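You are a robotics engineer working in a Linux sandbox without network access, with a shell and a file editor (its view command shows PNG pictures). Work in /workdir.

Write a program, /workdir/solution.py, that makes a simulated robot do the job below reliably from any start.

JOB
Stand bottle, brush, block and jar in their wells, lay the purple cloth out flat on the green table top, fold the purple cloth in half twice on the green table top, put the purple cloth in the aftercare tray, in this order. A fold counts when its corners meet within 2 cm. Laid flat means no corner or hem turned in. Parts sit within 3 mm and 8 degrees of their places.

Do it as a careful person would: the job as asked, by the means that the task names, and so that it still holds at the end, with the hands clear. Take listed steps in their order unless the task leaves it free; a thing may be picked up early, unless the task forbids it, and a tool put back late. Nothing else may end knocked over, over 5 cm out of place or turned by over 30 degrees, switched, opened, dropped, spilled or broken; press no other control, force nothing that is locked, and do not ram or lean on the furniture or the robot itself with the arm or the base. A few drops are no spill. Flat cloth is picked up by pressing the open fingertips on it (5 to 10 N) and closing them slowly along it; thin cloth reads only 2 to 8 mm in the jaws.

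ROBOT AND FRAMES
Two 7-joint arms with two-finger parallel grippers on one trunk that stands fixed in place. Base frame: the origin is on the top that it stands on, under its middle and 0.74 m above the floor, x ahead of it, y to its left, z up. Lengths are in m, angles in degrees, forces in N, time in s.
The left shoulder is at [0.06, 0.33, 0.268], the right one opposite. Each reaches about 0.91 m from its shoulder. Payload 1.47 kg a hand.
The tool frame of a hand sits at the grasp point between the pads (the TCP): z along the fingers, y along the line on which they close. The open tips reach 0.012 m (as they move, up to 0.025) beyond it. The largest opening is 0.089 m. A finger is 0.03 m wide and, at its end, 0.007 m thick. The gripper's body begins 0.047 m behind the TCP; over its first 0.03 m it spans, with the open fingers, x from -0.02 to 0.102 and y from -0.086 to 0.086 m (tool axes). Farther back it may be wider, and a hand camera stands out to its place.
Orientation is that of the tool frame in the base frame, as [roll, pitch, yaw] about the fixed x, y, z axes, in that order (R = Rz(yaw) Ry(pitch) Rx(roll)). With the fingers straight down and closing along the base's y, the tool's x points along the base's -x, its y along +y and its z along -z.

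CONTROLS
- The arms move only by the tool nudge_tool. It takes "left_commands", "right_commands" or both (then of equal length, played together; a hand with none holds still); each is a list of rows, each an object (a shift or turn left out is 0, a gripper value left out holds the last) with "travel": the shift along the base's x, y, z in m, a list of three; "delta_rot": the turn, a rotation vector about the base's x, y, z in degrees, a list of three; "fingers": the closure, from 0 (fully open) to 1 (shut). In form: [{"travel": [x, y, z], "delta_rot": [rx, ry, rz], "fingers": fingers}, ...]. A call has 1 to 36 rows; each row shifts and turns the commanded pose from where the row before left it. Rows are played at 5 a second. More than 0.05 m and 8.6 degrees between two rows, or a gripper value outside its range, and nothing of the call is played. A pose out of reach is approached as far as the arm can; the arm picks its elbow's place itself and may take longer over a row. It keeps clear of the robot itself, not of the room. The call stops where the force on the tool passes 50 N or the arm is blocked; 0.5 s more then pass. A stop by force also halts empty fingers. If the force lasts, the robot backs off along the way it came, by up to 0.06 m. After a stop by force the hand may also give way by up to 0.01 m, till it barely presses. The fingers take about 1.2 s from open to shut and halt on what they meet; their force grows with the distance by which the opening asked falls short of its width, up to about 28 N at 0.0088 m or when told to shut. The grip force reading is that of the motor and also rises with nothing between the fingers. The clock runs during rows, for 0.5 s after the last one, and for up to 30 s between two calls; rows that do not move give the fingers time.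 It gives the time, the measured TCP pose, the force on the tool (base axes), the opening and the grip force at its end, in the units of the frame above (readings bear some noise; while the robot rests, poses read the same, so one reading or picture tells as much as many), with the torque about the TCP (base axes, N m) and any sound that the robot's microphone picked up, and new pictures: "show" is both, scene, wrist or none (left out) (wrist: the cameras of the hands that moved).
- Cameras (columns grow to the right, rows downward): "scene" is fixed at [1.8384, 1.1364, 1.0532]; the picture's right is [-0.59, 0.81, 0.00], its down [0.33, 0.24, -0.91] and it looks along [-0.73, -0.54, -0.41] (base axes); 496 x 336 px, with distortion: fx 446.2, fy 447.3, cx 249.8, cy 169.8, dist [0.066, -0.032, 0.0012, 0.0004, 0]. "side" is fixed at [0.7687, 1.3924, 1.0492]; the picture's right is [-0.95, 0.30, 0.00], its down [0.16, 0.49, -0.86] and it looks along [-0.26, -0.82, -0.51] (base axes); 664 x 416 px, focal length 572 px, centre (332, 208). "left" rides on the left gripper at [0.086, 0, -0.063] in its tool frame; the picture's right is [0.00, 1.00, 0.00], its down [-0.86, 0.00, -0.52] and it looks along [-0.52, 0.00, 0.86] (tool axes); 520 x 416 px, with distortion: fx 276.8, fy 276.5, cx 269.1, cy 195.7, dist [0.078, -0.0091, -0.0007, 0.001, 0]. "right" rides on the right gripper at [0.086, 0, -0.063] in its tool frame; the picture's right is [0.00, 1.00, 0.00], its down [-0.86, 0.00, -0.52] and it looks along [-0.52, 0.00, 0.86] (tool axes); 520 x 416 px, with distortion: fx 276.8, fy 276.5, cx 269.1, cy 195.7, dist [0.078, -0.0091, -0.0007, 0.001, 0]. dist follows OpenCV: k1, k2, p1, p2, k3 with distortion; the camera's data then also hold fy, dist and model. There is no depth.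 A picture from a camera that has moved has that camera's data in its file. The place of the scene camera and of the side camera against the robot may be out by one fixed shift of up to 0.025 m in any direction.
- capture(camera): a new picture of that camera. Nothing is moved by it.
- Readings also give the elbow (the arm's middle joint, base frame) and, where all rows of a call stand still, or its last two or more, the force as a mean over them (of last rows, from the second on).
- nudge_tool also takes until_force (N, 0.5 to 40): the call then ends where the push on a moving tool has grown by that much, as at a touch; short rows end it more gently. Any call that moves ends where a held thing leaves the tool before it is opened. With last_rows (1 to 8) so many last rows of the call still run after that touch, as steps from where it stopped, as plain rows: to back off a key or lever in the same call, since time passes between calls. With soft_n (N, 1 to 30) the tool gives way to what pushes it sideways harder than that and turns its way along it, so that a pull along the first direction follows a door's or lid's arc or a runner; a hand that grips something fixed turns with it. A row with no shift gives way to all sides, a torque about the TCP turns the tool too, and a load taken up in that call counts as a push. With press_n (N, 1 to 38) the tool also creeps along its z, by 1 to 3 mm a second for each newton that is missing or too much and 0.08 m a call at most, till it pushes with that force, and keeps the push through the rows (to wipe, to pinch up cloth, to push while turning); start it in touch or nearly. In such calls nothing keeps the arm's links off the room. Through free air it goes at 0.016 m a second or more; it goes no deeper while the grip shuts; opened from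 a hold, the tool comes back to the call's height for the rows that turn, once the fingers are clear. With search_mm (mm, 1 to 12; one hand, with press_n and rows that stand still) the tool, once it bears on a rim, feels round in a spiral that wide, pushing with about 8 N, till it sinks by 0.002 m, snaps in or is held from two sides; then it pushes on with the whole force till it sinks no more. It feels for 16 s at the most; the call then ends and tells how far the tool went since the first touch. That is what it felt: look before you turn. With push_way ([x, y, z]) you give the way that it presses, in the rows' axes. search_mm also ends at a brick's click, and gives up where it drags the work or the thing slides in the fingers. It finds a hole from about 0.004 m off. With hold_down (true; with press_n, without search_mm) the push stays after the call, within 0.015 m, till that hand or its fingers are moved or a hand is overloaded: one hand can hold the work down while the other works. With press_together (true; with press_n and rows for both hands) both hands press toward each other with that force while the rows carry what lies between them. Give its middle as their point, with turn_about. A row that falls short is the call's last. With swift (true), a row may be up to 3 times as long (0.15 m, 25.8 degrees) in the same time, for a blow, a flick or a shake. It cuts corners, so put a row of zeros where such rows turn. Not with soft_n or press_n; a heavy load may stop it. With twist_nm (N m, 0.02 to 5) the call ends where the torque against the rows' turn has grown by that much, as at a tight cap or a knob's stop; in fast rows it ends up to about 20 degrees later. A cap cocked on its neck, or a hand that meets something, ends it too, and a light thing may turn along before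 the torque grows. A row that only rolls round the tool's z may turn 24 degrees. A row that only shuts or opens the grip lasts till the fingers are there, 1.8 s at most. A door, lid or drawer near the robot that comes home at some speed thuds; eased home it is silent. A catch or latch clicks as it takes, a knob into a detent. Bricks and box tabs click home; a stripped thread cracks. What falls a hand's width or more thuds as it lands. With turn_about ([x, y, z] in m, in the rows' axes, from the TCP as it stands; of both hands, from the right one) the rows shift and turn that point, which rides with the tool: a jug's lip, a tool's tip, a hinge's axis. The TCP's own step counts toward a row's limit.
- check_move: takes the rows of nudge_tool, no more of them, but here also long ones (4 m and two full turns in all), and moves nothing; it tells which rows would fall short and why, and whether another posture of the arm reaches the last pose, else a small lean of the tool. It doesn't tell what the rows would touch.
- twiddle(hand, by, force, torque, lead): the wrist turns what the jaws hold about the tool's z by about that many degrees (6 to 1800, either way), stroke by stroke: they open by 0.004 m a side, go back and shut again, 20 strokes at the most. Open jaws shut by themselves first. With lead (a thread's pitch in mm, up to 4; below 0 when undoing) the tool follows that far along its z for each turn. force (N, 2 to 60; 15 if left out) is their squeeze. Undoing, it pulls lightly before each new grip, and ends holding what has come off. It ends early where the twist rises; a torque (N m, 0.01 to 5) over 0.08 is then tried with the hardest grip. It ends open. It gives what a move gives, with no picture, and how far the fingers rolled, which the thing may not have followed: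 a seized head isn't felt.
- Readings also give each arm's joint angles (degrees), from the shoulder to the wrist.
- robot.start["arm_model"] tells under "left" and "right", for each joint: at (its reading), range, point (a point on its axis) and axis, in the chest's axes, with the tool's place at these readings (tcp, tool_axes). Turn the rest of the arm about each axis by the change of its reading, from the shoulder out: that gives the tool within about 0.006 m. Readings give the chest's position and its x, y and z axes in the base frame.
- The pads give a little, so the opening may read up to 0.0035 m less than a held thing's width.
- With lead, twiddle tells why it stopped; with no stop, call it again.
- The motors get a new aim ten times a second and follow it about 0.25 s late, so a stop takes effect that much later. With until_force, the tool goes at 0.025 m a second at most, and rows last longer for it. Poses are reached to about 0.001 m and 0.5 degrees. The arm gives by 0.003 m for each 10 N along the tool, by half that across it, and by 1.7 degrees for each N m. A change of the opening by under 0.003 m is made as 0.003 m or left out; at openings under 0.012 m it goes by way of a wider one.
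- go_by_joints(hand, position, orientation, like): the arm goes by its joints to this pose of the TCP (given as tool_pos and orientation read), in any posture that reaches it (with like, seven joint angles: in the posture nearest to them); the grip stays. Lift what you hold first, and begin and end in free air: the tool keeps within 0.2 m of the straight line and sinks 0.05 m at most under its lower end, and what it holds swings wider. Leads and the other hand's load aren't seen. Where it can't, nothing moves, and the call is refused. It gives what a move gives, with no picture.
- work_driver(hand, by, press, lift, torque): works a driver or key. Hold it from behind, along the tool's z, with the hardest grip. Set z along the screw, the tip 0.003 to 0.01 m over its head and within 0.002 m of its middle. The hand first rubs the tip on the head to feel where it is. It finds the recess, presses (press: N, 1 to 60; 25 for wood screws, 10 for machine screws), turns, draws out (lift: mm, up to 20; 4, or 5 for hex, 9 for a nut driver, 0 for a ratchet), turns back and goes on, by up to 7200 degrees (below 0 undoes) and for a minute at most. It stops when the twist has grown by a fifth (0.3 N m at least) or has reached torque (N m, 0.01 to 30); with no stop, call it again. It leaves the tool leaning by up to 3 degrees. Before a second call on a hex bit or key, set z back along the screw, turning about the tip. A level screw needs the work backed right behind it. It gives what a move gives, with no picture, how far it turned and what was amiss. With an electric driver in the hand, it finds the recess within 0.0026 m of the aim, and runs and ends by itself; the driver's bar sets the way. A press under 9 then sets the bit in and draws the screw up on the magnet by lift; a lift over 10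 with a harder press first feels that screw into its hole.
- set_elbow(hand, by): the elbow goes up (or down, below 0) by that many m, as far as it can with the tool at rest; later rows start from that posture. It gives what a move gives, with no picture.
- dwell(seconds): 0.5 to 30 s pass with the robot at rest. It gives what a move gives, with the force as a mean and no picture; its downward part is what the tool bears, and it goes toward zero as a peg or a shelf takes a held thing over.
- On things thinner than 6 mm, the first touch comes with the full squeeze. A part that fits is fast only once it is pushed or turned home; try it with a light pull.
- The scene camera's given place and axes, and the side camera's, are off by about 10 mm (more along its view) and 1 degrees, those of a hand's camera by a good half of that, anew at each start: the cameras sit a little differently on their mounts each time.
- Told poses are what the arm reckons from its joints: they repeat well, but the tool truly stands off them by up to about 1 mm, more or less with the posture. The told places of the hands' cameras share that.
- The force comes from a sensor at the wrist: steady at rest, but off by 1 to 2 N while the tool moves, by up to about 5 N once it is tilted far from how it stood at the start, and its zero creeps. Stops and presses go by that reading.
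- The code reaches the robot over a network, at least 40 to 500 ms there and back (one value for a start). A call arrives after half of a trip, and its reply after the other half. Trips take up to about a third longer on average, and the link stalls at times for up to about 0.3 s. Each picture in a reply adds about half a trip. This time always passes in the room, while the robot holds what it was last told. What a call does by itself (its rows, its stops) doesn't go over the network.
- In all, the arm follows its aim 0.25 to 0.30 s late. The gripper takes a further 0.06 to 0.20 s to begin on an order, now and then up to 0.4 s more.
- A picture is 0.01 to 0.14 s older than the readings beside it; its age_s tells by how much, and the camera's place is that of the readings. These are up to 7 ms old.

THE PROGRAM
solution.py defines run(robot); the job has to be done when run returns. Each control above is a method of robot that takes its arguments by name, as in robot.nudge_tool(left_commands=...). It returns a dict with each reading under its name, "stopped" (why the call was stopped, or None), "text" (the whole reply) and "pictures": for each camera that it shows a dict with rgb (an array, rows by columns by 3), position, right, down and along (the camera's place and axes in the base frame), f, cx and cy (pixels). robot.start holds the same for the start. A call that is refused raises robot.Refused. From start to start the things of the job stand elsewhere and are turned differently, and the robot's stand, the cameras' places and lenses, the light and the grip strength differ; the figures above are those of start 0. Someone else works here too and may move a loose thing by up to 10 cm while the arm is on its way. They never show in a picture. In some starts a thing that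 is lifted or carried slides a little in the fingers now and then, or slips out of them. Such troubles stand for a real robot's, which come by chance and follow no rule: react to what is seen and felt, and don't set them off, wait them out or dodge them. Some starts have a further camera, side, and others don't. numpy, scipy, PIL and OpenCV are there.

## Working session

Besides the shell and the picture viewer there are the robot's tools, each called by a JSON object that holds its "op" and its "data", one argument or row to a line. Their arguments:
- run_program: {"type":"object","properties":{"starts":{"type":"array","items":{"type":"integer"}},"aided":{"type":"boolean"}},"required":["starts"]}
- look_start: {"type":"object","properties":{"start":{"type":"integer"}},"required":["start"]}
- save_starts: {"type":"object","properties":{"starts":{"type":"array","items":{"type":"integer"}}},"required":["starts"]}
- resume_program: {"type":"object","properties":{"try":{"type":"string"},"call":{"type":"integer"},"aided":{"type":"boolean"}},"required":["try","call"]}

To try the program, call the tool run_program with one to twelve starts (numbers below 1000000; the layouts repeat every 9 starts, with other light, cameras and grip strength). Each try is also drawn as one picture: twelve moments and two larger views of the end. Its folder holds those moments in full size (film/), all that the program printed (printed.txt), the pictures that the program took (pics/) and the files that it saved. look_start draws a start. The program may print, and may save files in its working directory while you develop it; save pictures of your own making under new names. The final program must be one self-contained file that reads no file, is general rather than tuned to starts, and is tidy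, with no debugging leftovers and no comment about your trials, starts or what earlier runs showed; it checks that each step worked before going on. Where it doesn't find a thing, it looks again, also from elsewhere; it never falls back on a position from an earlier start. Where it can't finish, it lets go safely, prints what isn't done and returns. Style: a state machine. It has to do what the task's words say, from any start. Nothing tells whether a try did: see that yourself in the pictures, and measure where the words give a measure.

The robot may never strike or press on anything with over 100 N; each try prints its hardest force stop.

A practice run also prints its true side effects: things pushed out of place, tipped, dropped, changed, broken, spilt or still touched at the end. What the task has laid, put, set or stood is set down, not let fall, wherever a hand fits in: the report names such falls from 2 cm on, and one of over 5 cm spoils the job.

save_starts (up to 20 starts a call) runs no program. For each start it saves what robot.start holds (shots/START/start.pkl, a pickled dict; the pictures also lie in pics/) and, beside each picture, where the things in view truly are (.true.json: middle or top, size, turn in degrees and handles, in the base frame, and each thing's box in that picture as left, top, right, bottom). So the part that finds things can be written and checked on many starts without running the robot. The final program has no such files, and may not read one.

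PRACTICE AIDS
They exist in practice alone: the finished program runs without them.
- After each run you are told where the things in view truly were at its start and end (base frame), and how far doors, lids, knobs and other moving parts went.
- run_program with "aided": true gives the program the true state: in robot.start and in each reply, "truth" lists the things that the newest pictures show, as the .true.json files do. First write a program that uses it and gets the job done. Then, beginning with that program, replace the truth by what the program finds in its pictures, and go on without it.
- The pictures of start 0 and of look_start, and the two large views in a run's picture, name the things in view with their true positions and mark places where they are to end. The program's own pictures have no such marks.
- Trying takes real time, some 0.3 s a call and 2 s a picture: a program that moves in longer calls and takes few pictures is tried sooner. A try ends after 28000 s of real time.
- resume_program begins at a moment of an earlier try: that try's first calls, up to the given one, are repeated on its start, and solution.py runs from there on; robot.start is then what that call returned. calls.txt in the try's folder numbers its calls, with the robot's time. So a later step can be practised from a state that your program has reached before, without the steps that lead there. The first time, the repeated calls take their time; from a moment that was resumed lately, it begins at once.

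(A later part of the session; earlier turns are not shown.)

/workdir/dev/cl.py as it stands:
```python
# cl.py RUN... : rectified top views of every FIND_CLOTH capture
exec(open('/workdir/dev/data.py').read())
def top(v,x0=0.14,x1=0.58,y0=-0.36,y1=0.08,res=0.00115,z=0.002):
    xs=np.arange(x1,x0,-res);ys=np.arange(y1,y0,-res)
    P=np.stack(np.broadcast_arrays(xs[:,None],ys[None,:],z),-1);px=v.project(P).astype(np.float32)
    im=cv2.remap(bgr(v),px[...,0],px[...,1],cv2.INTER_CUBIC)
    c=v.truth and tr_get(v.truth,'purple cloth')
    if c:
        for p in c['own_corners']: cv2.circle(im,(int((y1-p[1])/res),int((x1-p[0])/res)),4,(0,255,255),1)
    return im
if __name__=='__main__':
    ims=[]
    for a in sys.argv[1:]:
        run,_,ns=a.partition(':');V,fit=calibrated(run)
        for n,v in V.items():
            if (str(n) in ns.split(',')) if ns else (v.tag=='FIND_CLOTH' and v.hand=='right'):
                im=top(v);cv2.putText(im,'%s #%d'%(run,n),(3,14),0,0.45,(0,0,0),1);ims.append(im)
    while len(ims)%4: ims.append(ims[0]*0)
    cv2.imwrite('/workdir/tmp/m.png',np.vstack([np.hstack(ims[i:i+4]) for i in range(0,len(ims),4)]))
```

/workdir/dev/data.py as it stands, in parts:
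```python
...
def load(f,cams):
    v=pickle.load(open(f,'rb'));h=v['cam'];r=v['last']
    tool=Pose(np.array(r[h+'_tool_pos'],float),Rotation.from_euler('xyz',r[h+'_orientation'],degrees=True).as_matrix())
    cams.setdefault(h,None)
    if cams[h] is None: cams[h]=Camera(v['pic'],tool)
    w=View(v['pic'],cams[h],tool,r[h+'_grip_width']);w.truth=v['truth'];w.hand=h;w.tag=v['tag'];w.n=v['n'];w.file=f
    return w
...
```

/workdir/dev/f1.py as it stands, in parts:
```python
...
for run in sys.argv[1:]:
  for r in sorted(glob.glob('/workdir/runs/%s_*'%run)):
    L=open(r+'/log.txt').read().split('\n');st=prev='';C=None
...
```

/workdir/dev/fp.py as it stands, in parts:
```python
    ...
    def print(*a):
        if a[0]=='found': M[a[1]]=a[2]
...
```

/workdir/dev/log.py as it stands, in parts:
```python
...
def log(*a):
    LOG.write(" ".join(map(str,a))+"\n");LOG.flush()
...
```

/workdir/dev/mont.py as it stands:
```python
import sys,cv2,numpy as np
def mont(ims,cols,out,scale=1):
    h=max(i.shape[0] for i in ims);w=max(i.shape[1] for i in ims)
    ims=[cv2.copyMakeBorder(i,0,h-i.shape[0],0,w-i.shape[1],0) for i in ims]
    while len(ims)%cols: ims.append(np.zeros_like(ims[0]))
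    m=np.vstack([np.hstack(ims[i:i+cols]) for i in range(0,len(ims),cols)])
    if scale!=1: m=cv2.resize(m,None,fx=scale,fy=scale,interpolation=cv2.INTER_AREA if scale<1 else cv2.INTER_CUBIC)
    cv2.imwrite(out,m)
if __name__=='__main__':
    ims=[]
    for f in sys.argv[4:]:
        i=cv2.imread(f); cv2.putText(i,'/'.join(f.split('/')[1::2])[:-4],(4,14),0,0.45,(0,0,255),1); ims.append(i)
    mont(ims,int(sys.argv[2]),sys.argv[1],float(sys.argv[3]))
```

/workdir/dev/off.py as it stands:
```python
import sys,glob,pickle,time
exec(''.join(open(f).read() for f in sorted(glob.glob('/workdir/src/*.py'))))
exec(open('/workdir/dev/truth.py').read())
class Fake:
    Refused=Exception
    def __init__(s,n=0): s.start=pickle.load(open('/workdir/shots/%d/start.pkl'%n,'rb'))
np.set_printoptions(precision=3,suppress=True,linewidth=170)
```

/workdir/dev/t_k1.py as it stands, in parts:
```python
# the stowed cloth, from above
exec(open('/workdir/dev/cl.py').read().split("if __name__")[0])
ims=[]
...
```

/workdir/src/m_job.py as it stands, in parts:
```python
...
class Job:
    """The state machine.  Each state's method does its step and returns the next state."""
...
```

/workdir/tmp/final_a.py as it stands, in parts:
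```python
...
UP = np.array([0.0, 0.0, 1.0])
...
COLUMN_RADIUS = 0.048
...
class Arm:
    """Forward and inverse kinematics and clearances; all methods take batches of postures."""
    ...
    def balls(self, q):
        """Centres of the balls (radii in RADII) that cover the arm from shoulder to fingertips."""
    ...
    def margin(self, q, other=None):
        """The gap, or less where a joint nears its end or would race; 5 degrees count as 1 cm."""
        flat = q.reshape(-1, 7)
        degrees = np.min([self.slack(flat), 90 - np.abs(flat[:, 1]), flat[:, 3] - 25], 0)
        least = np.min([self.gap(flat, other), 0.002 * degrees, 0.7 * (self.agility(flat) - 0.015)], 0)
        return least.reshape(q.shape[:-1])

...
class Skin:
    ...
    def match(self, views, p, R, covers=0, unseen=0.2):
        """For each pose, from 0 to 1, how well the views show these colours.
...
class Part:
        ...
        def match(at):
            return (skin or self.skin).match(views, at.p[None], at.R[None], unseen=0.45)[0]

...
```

```bash
cd /workdir && cat src/b_arm.py; cat src/g_plan.py
```

```text
# ---------------------------------------------------------------- the arms' shape and joints

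# The things on the table to the left, and the sign that stands at its back.
NEXT_TABLE = (Box(Pose(np.array([0.2, 0.9, 0.0]), np.eye(3)), (0.8, 1.0, 0.12)),
              Box(Pose(np.array([-0.1, 1.0, 0.0]), np.eye(3)), (0.3, 1.0, 0.34)))


def tip_reach(opening):
    """How far the fingertips stand beyond the TCP; the linkage swings on an arc."""
    return np.sqrt(0.0547 ** 2 - (opening / 2 - 0.0095) ** 2) - 0.030


def block_points(xs, ys, zs):
    return np.array(list(itertools.product(xs, ys, zs)), float)


def finger_points(opening):
    """Points on the fingers, in the tool frame."""
    half, tip = opening / 2, tip_reach(opening)
    across = np.linspace(-0.015, 0.015, 5)
    one = np.vstack([
        block_points(across, (half, half + 0.007), (tip,)),
        block_points(across, (half, half + 0.014), tip - np.array([0.01, 0.02, 0.03, 0.04]))])
    return np.vstack([one, one * (1, -1, 1)])


def housing_points(opening):
    """Points on the knuckles, the gripper's body and its camera, in the tool frame."""
    half, tip = opening / 2, tip_reach(opening)
    knuckle = np.linspace((0, half + 0.018, tip - 0.045), (0, 0.056 + 0.7 * half, tip - 0.075), 4)
    knuckles = [(knuckle + (x, 0, 0)) * (1, side, 1) for x in (-0.01, 0.01) for side in (-1, 1)]
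    return np.vstack(knuckles + [
        block_points((-0.027, 0, 0.027), np.linspace(-0.052, 0.052, 6), (-0.047,)),
        block_points((-0.035, 0.035), (-0.05, 0, 0.05), (-0.09, -0.14)),
        block_points((-0.058,), (-0.018, 0, 0.018), (-0.08, -0.125)),
        block_points((0.075, 0.093), (-0.02, 0, 0.02), (-0.055,)),
        block_points((0.11,), (-0.02, 0, 0.02), (-0.08,))])


def hand_clearance(poses, opening, obstacles):
    """The least gap between the hand at these poses and the obstacles, table and side wall."""
    fingers = np.vstack([pose.apply(finger_points(opening)) for pose in poses])
    housing = np.vstack([pose.apply(housing_points(opening)) for pose in poses])
    points = np.vstack([fingers, housing])
    gaps = [housing[:, 2].min(), points[:, 1].min() - SIDE_WALL_Y]
    return min(gaps + [box.distance(points).min() for box in obstacles])


class Arm:
    """Forward and inverse kinematics and clearances; all methods take batches of postures."""

    RADII = np.array([0.07, 0.07, 0.07, 0.08, 0.05, 0.055, 0.05, 0.05, 0.055, 0.045, 0.045, 0.045,
                      0.055, 0.045, 0.03, 0.02, 0.02, 0.025])
    HAND_BALLS = np.array([[0, 0, -0.11], [0, 0, -0.05], [0.09, 0, -0.075],
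                           [0, 0.055, -0.055], [0, -0.055, -0.055], [0, 0, 0]])
    FOREARM = 6

    def __init__(self, model, chest):
        self.rest = np.array(model["at"], float)
        self.range = np.array(model["range"], float)
        self.points = chest.apply(model["point"])
        self.axes = unit(np.array(model["axis"], float) @ chest.R.T)
        tool = Rotation.from_matrix(np.array(model["tool_axes"], float).T).as_matrix()
        self.tool = chest @ Pose(np.array(model["tcp"], float), tool)
        self.cross = np.array([np.cross(np.eye(3), axis) for axis in self.axes])
        self.shoulder = self.points[0]

    def forward(self, q):
        """TCP positions, tool axes, and each joint's point and axis."""
        angles = np.radians(q - self.rest)[..., None, None]
        R, t = np.tile(np.eye(3), (len(q), 1, 1)), np.zeros((len(q), 3))
        points, axes = [], []
        for i, K in enumerate(self.cross):
            points.append(R @ self.points[i] + t)
            axes.append(R @ self.axes[i])
            R = R @ (np.eye(3) + np.sin(angles[:, i]) * K + (1 - np.cos(angles[:, i])) * (K @ K))
            t = points[-1] - R @ self.points[i]
        return R @ self.tool.p + t, R @ self.tool.R, np.stack(points, 1), np.stack(axes, 1)

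    def step(self, q, goal):
        """The least joint motion toward the goal, and how far off the goal was."""
        p, R, points, axes = self.forward(q)
        twist = Rotation.from_matrix(goal.R @ R.transpose(0, 2, 1)).as_rotvec()
        error = np.concatenate([goal.p - p, twist], 1)
        J = np.concatenate([np.cross(axes, p[:, None] - points), axes], 2)
        gram = J.transpose(0, 2, 1) @ J + 1e-5 * np.eye(6)
        dq = np.degrees(J @ np.linalg.solve(gram, error[..., None]))[..., 0]
        dq *= np.minimum(1, 25 / np.maximum(np.abs(dq).max(1, keepdims=True), 1e-9))
        return q + dq, np.linalg.norm(error, axis=1)

    def follow(self, q, poses):
        """The postures that the controller passes along the poses, and which paths hold."""
        path, held = [q], np.ones(len(q), bool)
        for pose in poses:
            for _ in range(3):
                q, error = self.step(q, pose)
            held &= (error < 0.002) & (np.abs(q - path[-1]).max(1) < 25)
            path.append(q)
        return np.stack(path, 1), held

    def postures(self, goal, count=120):
        """A spread of postures that reach the goal, with the wrist bent either way."""
        low, high = np.array([[-120, -70, -120, 60, -170, -90, -170],
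                              [120, 70, 120, 175, 170, 120, 170]])
        q = np.random.default_rng(0).uniform(low, high, (count, 7))
        for _ in range(40):
            q, error = self.step(q, goal)
        q = wrap(q[error < 1e-4] - self.range.mean(1)) + self.range.mean(1)
        return q[(self.slack(q) > 0) & (np.abs(q[:, 5]) > 10)]

    def agility(self, q):
        """The Jacobian's least singular value; near zero the joints must race to follow."""
        p, _, points, axes = self.forward(q)
        J = np.concatenate([np.cross(axes, p[:, None] - points), 0.3 * axes], 2)
        return np.sqrt(np.abs(np.linalg.eigvalsh(J.transpose(0, 2, 1) @ J)[:, 0]))

    def slack(self, q):
        return np.minimum(q - self.range[:, 0], self.range[:, 1] - q).min(-1)

    def balls(self, q):
        """Centres of the balls (radii in RADII) that cover the arm from shoulder to fingertips."""
        p, R, points, axes = self.forward(q)
        shoulder, upper, elbow, wrist, flange = (points[:, i] for i in (0, 2, 3, 4, 6))
        reach = np.sum((wrist - elbow) * axes[:, 4], 1, keepdims=True) * axes[:, 4]
        arm = [shoulder, (shoulder + upper) / 2, (upper + elbow) / 2, elbow, elbow - 0.075 * axes[:, 3],
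               wrist - 0.8 * reach, wrist - 0.5 * reach, wrist - 0.25 * reach, wrist,
               wrist + 0.05 * axes[:, 5], flange - 0.07 * R[:, :, 2], flange]
        hand = p[:, None] + self.HAND_BALLS @ R.transpose(0, 2, 1)
        return np.concatenate([np.stack(arm, 1), hand], 1)

    def gap(self, q, other=None):
        """The least gap to walls, mast, the next table's things, own column and the other arm's balls.

        The hand's own gap to the side wall and to things on the table is left to hand_clearance.
        """
        c, r = self.balls(q), self.RADII
        links = slice(0, len(r) - len(self.HAND_BALLS))
        far = slice(self.FOREARM + 1, None)
        own = c[:, far] - self.shoulder
        gaps = [c[..., 0] - r - BACK_WALL_X,
                c[:, links, 1] - r[links] - SIDE_WALL_Y,
                c[:, links, 2] - r[links] - 0.055,
                np.linalg.norm(c[..., :2], axis=-1) - r - MAST_RADIUS + 0.03,
                np.linalg.norm(own, axis=-1) - r[far] - r[0],
                np.linalg.norm(np.where(UP, np.maximum(own, 0), own), axis=-1) - r[far] - COLUMN_RADIUS]
        gaps += [box.distance(c) - r for box in NEXT_TABLE]
        if other is not None:
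            gaps.append((np.linalg.norm(c[:, :, None] - other, axis=-1) - r[:, None] - r).min(2))
        return np.concatenate(gaps, 1).min(1)

    def margin(self, q, other=None):
        """The gap, or less where a joint nears its end or would race; 5 degrees count as 1 cm."""
        flat = q.reshape(-1, 7)
        degrees = np.min([self.slack(flat), 90 - np.abs(flat[:, 1]), flat[:, 3] - 25], 0)
        least = np.min([self.gap(flat, other), 0.002 * degrees, 0.7 * (self.agility(flat) - 0.015)], 0)
        return least.reshape(q.shape[:-1])

    def air(self, q, other):
        """The gap, for postures in which the hand is to be above everything on the table."""
        p, R = self.forward(q)[:2]
        hand = p[:, None] + housing_points(MAX_OPENING)[::3] @ R.transpose(0, 2, 1)
        tips = p[:, None] + finger_points(MAX_OPENING)[::5] @ R.transpose(0, 2, 1)
        lowest = np.concatenate([hand, tips], 1).min(1)
        return np.min([self.gap(q, other), lowest[:, 2] - 0.105, lowest[:, 1] - SIDE_WALL_Y - 0.005], 0)

    def route(self, start, goal, other, rng, direct=True):
        """Postures between which straight joint motions lead through free air to the goal, if any."""
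        ends = self.air(np.array([start, goal]), other)

        def free(a, b):
            a, b = np.broadcast_arrays(np.atleast_2d(a), np.atleast_2d(b))
            good = np.ones(len(a), bool)
            for count in (4, int(np.abs(b - a).max(initial=0) / 5) + 2):
                q = np.linspace(a[good], b[good], count + 2)[1:-1].reshape(-1, 7)
                if len(q):
                    needed = np.min([room - 0.003 + 4e-4 * np.abs(q - end).max(1)
                                     for room, end in zip(ends, (start, goal))], 0)
                    good[good] = (self.air(q, other) > np.minimum(needed, 0.018)).reshape(count, -1).all(0)
            return good

        if direct and free(start, goal)[0]:
            return [goal]
        from_start, to_goal = [[start]], [[goal]]
        for spread in (15, 25, 35, 45, 45, 45):
            q = start + rng.uniform(size=(1500, 7)) * (goal - start) + rng.normal(0, spread, (1500, 7))
            q = q[(self.slack(q) > 3) & (self.air(q, other) > 0.02)][:150]
            for tree in (from_start, to_goal):
                tips = np.array([branch[-1] for branch in tree])
                nearest = np.linalg.norm(q[:, None] - tips, axis=-1).argmin(1)
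                for parents in (0 * nearest, nearest):
                    tree += [tree[parents[i]] + [q[i]] for i in np.flatnonzero(free(tips[parents], q))]
            routes = [a + b[-2::-1] for a in from_start for b in to_goal if np.array_equal(a[-1], b[-1])]
            if routes:
                return min(routes, key=lambda r: np.linalg.norm(np.diff(r, axis=0), axis=1).sum())[1:]
        return []

    def hops(self, a, b):
        """A straight joint motion, cut into pieces in which the tool hardly strays or dips."""
        p = self.forward(np.linspace(a, b, 15))[0]
        stray = np.linalg.norm(p - np.linspace(p[0], p[-1], 15), axis=1).max()
        if stray < 0.12 and p[:, 2].min() > min(p[0, 2], p[-1, 2]) - 0.02:
            return [b]
        return self.hops(a, (a + b) / 2) + self.hops((a + b) / 2, b)


# ---------------------------------------------------------------- planning a part's transfer

@dataclass(frozen=True, eq=False)
class Transfer:
    """How the right hand takes a part from `pick` to `place`."""
    pick: Pose
    place: Pose
    grasp: Pose
    width: float
    into_well: bool
    way: list = field(default_factory=list)
    posture: np.ndarray = None

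    @property
    def hover(self):
        return self.pick.raised(max(0.065, 0.115 - self.pick.p[2]))


def pad_point(width):
    return (tip_reach(width) - 0.008) * UP


def grasp_on(part, yaw, tilt):
    """The hand's pose on an upright part, in the part's frame, and the part's width there."""
    R = hand_axes(yaw, tilt)
    width = part.size[1] if abs(R[1, 1]) > 0.5 else part.size[0]
    lowest, pad = (finger_points(width) @ R.T)[:, 2].min(), R @ pad_point(width)
    return Pose(np.array([-pad[0], -pad[1], part.grip_from - lowest]), R), width


def carrying_way(start, end, grasp, part, width, obstacles):
    """Waypoints from above one place to above another: low where there is room, else over the top."""
    def raised_to(pose, foot_z):
        return pose.raised(foot_z - (pose @ grasp.inverse()).apply(part.corners)[:, 2].min())

    def room(way):
        poses = sample_path(way)
        load = np.vstack([(pose @ grasp.inverse()).apply(part.corners) for pose in poses])
        return min([hand_clearance(poses, width, obstacles)] + [b.distance(load).min() for b in obstacles])

    first, last = raised_to(start, 0.04), raised_to(end, 0.04)
    enough = min(0.01, room([first, first]) - 0.001, room([last, last]) - 0.001)
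    middle = first.toward(last, 0.5)
    ways = [[first, last]] + [[first, middle.shifted(reach * heading(angle)), last]
                              for reach in (0.05, 0.1) for angle in range(0, 360, 45)]
    over = [raised_to(start, 0.095), raised_to(end, 0.095)]
    return next((way for way in ways if room(way) > enough), [first, *over, last])


def stands(pose):
    return pose.R[2, 2] > 0.98


def gap_round(pose, opening, obstacles):
    return hand_clearance([pose, pose.raised(0.03)], opening, obstacles)


def seating_options(part, pose, goal, obstacles):
    """Transfers of a standing part into its well, each with its cost."""
    if part.round:
        facings = [Pose(pose.p, turn(UP, spin) @ goal.R) for spin in (0, -20, 20, -45, 45, -70, 70, -90, 90)]
    else:
        facings = [pose, pose @ Pose(0 * UP, turn(UP, 180))]
    for yaw, tilt in itertools.product(range(0, 360, 15 if part.round else 90), (0, -15, 15, -30, 30, 42)):
        grasp, width = grasp_on(part, yaw, tilt)
        place_gap = gap_round(goal @ grasp, width + 0.008, obstacles)
        for facing in facings if place_gap > 0.002 else ():
            pick_gap = gap_round(facing @ grasp, width + 0.016, obstacles)
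            if pick_gap > 0.002:
                cost = (abs(tilt + 3) / 30 + np.linalg.norm(facing.turn_to(goal)) / 120 + abs(wrap(yaw - 240)) / 400
                        + 60 * max(0, 0.014 - pick_gap) + 150 * max(0, 0.012 - place_gap))
                yield cost, Transfer(facing @ grasp, goal @ grasp, grasp, width, True)


def grips_on(part, pose):
    """Hand poses that shut on the part, in whatever attitude it is, along a level line; with its width there."""
    axis = pose.R[:, 2]
    if not part.round:
        lines = list(zip(pose.R.T, part.size))
    elif stands(pose):
        lines = [(heading(angle), part.size[0]) for angle in range(0, 180, 30)]
    else:
        lines = [(unit(np.cross(axis, UP)), part.size[0]), (axis, part.size[2])]
    for (line, width), side, tilt, along in itertools.product(
            lines, (1, -1), (0, 25, -25, 48, 56), (0, 0.012, -0.012)):
        if abs(line[2]) < 0.6:
            y = side * line
            z = turn(y, tilt) @ unit(y * y[2] - UP)
            R = np.column_stack([np.cross(y, z), y, z])
            pick = Pose(part.middle(pose) + along * np.cross(y, np.cross(axis, y)) - R @ pad_point(width), R)
            yield pick.raised(max(0, 0.002 - pick.apply(finger_points(width))[:, 2].min())), width


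def tipped(R, axis, to):
    """The axes R, turned the shortest way so that `axis` comes to point along `to`."""
    return Rotation.align_vectors([to], [axis])[0].as_matrix() @ R


def resting_places(part, pose, spot):
    """Poses on the table at the spot, with their costs: upright, or else lying with its top turned from the arm."""
    def resting(R):
        middle = R @ (part.size[2] / 2 * UP)
        return Pose(spot - at_height(middle, (part.corners @ R.T)[:, 2].min()), R)

    upright = tipped(pose.R, pose.R[:, 2], UP)
    yield from ((0, resting(turn(UP, yaw) @ upright)) for yaw in range(0, 360, 30))
    if not part.round:
        yield from ((0, resting(turn(UP, yaw) @ tipped(pose.R, pose.R[:, 2], -UP))) for yaw in range(0, 360, 30))
    if not stands(pose):
        across = pose.R[:, np.abs(pose.R[2, :2]).argmin()]
        level = tipped(pose.R, across, unit(across * (1, 1, 0)))
        level = tipped(level, level[:, 2], unit(level[:, 2] * (1, 1, 0)))
        for angle in range(-90, 91, 30):
            yield 4 + abs(angle) / 30, resting(turn(UP, 20 + angle - bearing(level[:, 2])) @ level)


def staging_options(part, pose, obstacles):
    """Transfers of a part that has fallen, or stands hemmed in, to a free spot on the table."""
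    spots = block_points(np.arange(0.26, 0.47, 0.02), np.arange(-0.26, 0.01, 0.02), (0,))
    room = np.min([box.distance(spots) for box in obstacles], 0)
    spot = spots[(np.minimum(room, 0.1) - 0.2 * np.linalg.norm(spots - (0.38, -0.14, 0), axis=1)).argmax()]
    goals = list(resting_places(part, pose, spot))
    for pick, width in grips_on(part, pose):
        shutting = [hand_clearance([pick], width + play, obstacles) + 0.002 for play in (0.008, 0.001)]
        pick_gap = min(gap_round(pick, min(width + 0.016, MAX_OPENING), obstacles), *shutting)
        grasp = pose.inverse() @ pick
        off_centre = np.linalg.norm(pick.apply(pad_point(width)) - part.middle(pose))
        for cost, goal in goals if pick_gap > 0.001 else ():
            place = goal @ grasp
            if place.R[2, 2] < -0.5 and abs(place.R[2, 1]) < 0.3 and place.apply(finger_points(width))[:, 2].min() > 0:
                place_gap = gap_round(place, width + 0.012, obstacles)
                if place_gap > 0.003:
                    yield (cost + 40 * off_centre + 20 * width + np.linalg.norm(pick.turn_to(place)) / 120
                           + 100 * max(0, 0.008 - pick_gap) + 60 * max(0, 0.015 - place_gap),
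                           Transfer(pick, place, grasp, width, False))


def plan_transfer(rig, part, pose, goal, obstacles, failed):
    """Choose a grasp and an arm posture that take the part to its well or, failing that, to a better place.

    Grasps like the `failed` ones come last.
    """
    def like_failed(pick):
        return sum(np.linalg.norm(pick.p - old.p) < 0.02 and np.linalg.norm(pick.turn_to(old)) < 25 for old in failed)

    seating = seating_options(part, pose, goal, obstacles) if stands(pose) else ()
    for options in (seating, staging_options(part, pose, obstacles)):
        plan = choose_transfer(rig, part, [(cost + 2 * like_failed(o.pick), o) for cost, o in options], obstacles)
        if plan:
            return plan
    raise Trouble(f"no clear way to move the {part.name}")


def choose_transfer(rig, part, options, obstacles):
    """The cheapest option that the arm can carry out with a margin."""
    arm, known, best = rig.arms["right"], {}, (np.inf, None)

    def margin_at(pose):
        key = (*pose.p.round(3), *pose.R.round(1).ravel())
        if key not in known:
            known[key] = np.max(arm.margin(arm.postures(pose, 60)), initial=-1.0)
        return known[key]

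    for cost, option in sorted(options, key=rating):
        if cost > best[0] - 0.3:
            break
        if any(cost + tightness(margin_at(pose)) > best[0] - 0.3 for pose in (option.place, option.pick)):
            continue
        way = carrying_way(option.pick, option.place, option.grasp, part, option.width, obstacles)
        above = option.hover.raised(max(0, rig.HIGH - option.hover.p[2]))
        posture, margin = rig.best_posture(
            "right", [above, option.pick, *way, option.place, option.place.raised(0.1)])
        if cost + tightness(margin) < best[0]:
            best = cost + tightness(margin), replace(option, way=way, posture=posture)
    return best[1]


def tightness(margin):
    return np.inf if margin < 0.002 else 100 * max(0.0, 0.025 - margin)
```

```bash
cd /workdir && grep -l "near the robot's body" runs/*/log.txt | tr '\n' ' '; echo; cat > tmp/o.py <<'EOF'
exec(open('/workdir/dev/data.py').read())
import re
np.set_printoptions(precision=3,suppress=True,linewidth=200)
j=Job(Fake(0));arm=j.rig.arms['right']
def show(q,tag):
    q=np.array([q],float);c=arm.balls(q)[0];r=Arm.RADII
    own=c[7:]-arm.shoulder
    D=np.linalg.norm(c[:,None]-c,axis=-1)-r[:,None]-r
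    print(tag,q[0].astype(int).tolist(),'margin',arm.margin(q)[0].round(3),'sh',(np.linalg.norm(own,axis=-1)-r[7:]-r[0]).min().round(3),'col',(np.linalg.norm(np.where(UP,np.maximum(own,0),own),axis=-1)-r[7:]-COLUMN_RADIUS).min().round(3),
      'hand-forearm',D[12:,5:8].min().round(3),np.unravel_index(D[12:,5:8].argmin(),(6,3)),'wrist-upper',D[7:,:3].min().round(3),np.unravel_index(D[7:,:3].argmin(),(11,3)))
seen=set()
for f in sorted(glob.glob('runs/*/log.txt')):
    for l in open(f):
        if "STOP" in l and "near the robot's body" in l and 'right hand' in l:
            q=eval(re.findall(r'r p\[.*?q(\[[^]]*\])',l)[0]);k=(f,tuple(np.round(np.array(q)/8)))
            if k not in seen: seen.add(k);show(q,f[5:17])
for q in ([-58, -27, 31, 164, -159, -41, 45],[-49, -37, 21, 157, -166, -58, 51],[-65, -37, 70, 157, -151, -50, 97],[-50, -19, 67, 156, -171, -43, 128],[-68, -23, 82, 157, -161, -38, 116],[-59, -25, 72, 157, -162, -43, 116],[-32, -29, 43, 151, -172, -61, 121]): show(q,'other')
print(arm.range)
EOF
python3 tmp/o.py | sed 's/np.int64//g'
```

```text
runs/108_start118/log.txt 
108_start118 [-60, -20, 35, 166, -159, -32, 46] margin 0.019 sh 0.025 col 0.019 hand-forearm 0.107 ((0), (2)) wrist-upper 0.025 ((3), (0))
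108_start118 [-58, -31, 33, 149, -164, -61, 69] margin 0.022 sh 0.029 col 0.048 hand-forearm 0.073 ((0), (2)) wrist-upper 0.029 ((9), (0))
108_start118 [-59, -31, 34, 148, -164, -61, 71] margin 0.022 sh 0.034 col 0.054 hand-forearm 0.073 ((0), (2)) wrist-upper 0.034 ((9), (0))
other [-58, -27, 31, 164, -159, -41, 45] margin 0.022 sh 0.029 col 0.022 hand-forearm 0.097 ((0), (2)) wrist-upper 0.029 ((4), (0))
other [-49, -37, 21, 157, -166, -58, 51] margin 0.007 sh 0.007 col 0.02 hand-forearm 0.077 ((0), (2)) wrist-upper 0.007 ((9), (0))
other [-65, -37, 70, 157, -151, -50, 97] margin 0.044 sh 0.054 col 0.052 hand-forearm 0.087 ((0), (2)) wrist-upper 0.054 ((5), (0))
other [-50, -19, 67, 156, -171, -43, 128] margin 0.008 sh 0.051 col 0.047 hand-forearm 0.095 ((0), (2)) wrist-upper 0.051 ((5), (0))
other [-68, -23, 82, 157, -161, -38, 116] margin 0.023 sh 0.066 col 0.05 hand-forearm 0.101 ((0), (2)) wrist-upper 0.066 ((4), (0))
other [-59, -25, 72, 157, -162, -43, 116] margin 0.026 sh 0.053 col 0.047 hand-forearm 0.095 ((0), (2)) wrist-upper 0.053 ((5), (0))
other [-32, -29, 43, 151, -172, -61, 121] margin 0.006 sh 0.032 col 0.046 hand-forearm 0.073 ((0), (2)) wrist-upper 0.032 ((9), (0))
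[[-175.  175.]
 [-116.  118.]
 [-175.  175.]
 [  -3.  181.]
 [-175.  175.]
 [ -95.  178.]
 [-175.  175.]]
```

View /workdir/runs/108_start118/film.png

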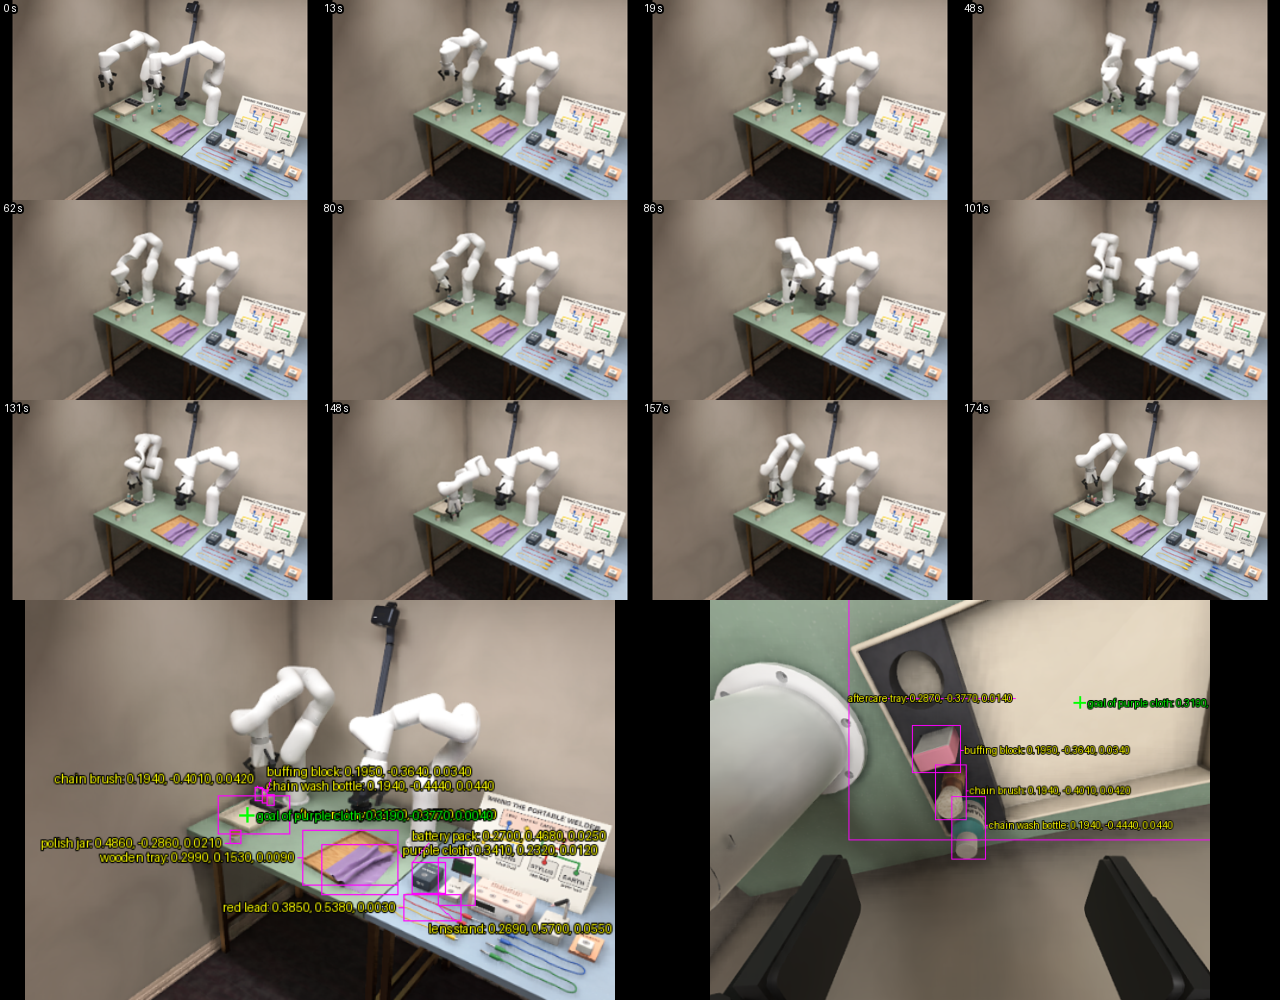

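```bash
cd /workdir && cat > dev/rec.py <<'EOF'
# rec.py RUN [starts] : top views of the cloth after the FAULT line, one row a start
exec(open('/workdir/dev/cl.py').read().split("if __name__")[0])
import re
rows=[];N=int(sys.argv[2]) if len(sys.argv)>2 else 7
for r in sorted(glob.glob('/workdir/runs/%s_*'%sys.argv[1])):
    if len(sys.argv)>3 and r.split('start')[1] not in sys.argv[3].split(','): continue
    L=open(r+'/log.txt').read().split('\n');k=[i for i,l in enumerate(L) if l.startswith('> FAULT')] or [0]
    ns=[];last=None
    for i in range(k[0],len(L)):
        m=re.match(r'  #(\d+) capture (\w+) (FIND_CLOTH|CHECK_TRAY)',L[i])
        if m: last=(int(m[1]),m[2])
        if L[i].startswith('> cloth') and last:
            nxt=next((l.split()[1] for l in L[i:] if l.startswith('STATE')),'');ns.append((*last,nxt))
    ims=[]
    for n,h,nxt in ns[:N]:
        v=load(r+'/v%03d_%s.pkl'%(n,h),{});im=top(v,0.16,0.60,-0.32,0.12,0.002)[:220,:220]
        cv2.putText(im,'%s #%d %s'%(r.split('start')[1],n,nxt[:6]),(3,214),0,0.45,(0,0,0),1);ims.append(im)
    if ims: rows.append(np.hstack(ims+[ims[0]*0]*(N-len(ims))))
cv2.imwrite('/workdir/tmp/m.png',np.vstack(rows))
EOF
python3 dev/rec.py 108 6 117,120,121,123,126,127; python3 - <<'EOF'
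import glob,numpy as np
A=[]
for r in sorted(glob.glob('/workdir/runs/0[89][0-9]_*')+glob.glob('/workdir/runs/108_*')):
    try: L=open(r+'/log.txt').read().split('\n')
    except: continue
    k=[i for i,l in enumerate(L) if l.startswith('STATE LAY_FLAT')]
    if k:
        c=[l for l in L[:k[0]] if l.startswith('> cloth')]
        if c: A.append(float(c[-1].split()[-1]))
print(np.sort(A))
EOF
```

```text
[0.646 0.649 0.683 0.686 0.719 0.73  0.736 0.738 0.739 0.74  0.74  0.74
 0.741 0.742 0.743 0.745 0.746 0.747 0.75  0.763 0.764 0.765 0.766 0.767
 0.769 0.769 0.77  0.773 0.774 0.776 0.776 0.776 0.777 0.778 0.782 0.782
 0.785 0.791 0.792 0.795 0.796 0.798 0.798 0.799 0.8   0.804 0.816 0.817
 0.82  0.826 0.836 0.841 0.845 0.846 0.849 0.853 0.858 0.881]
```

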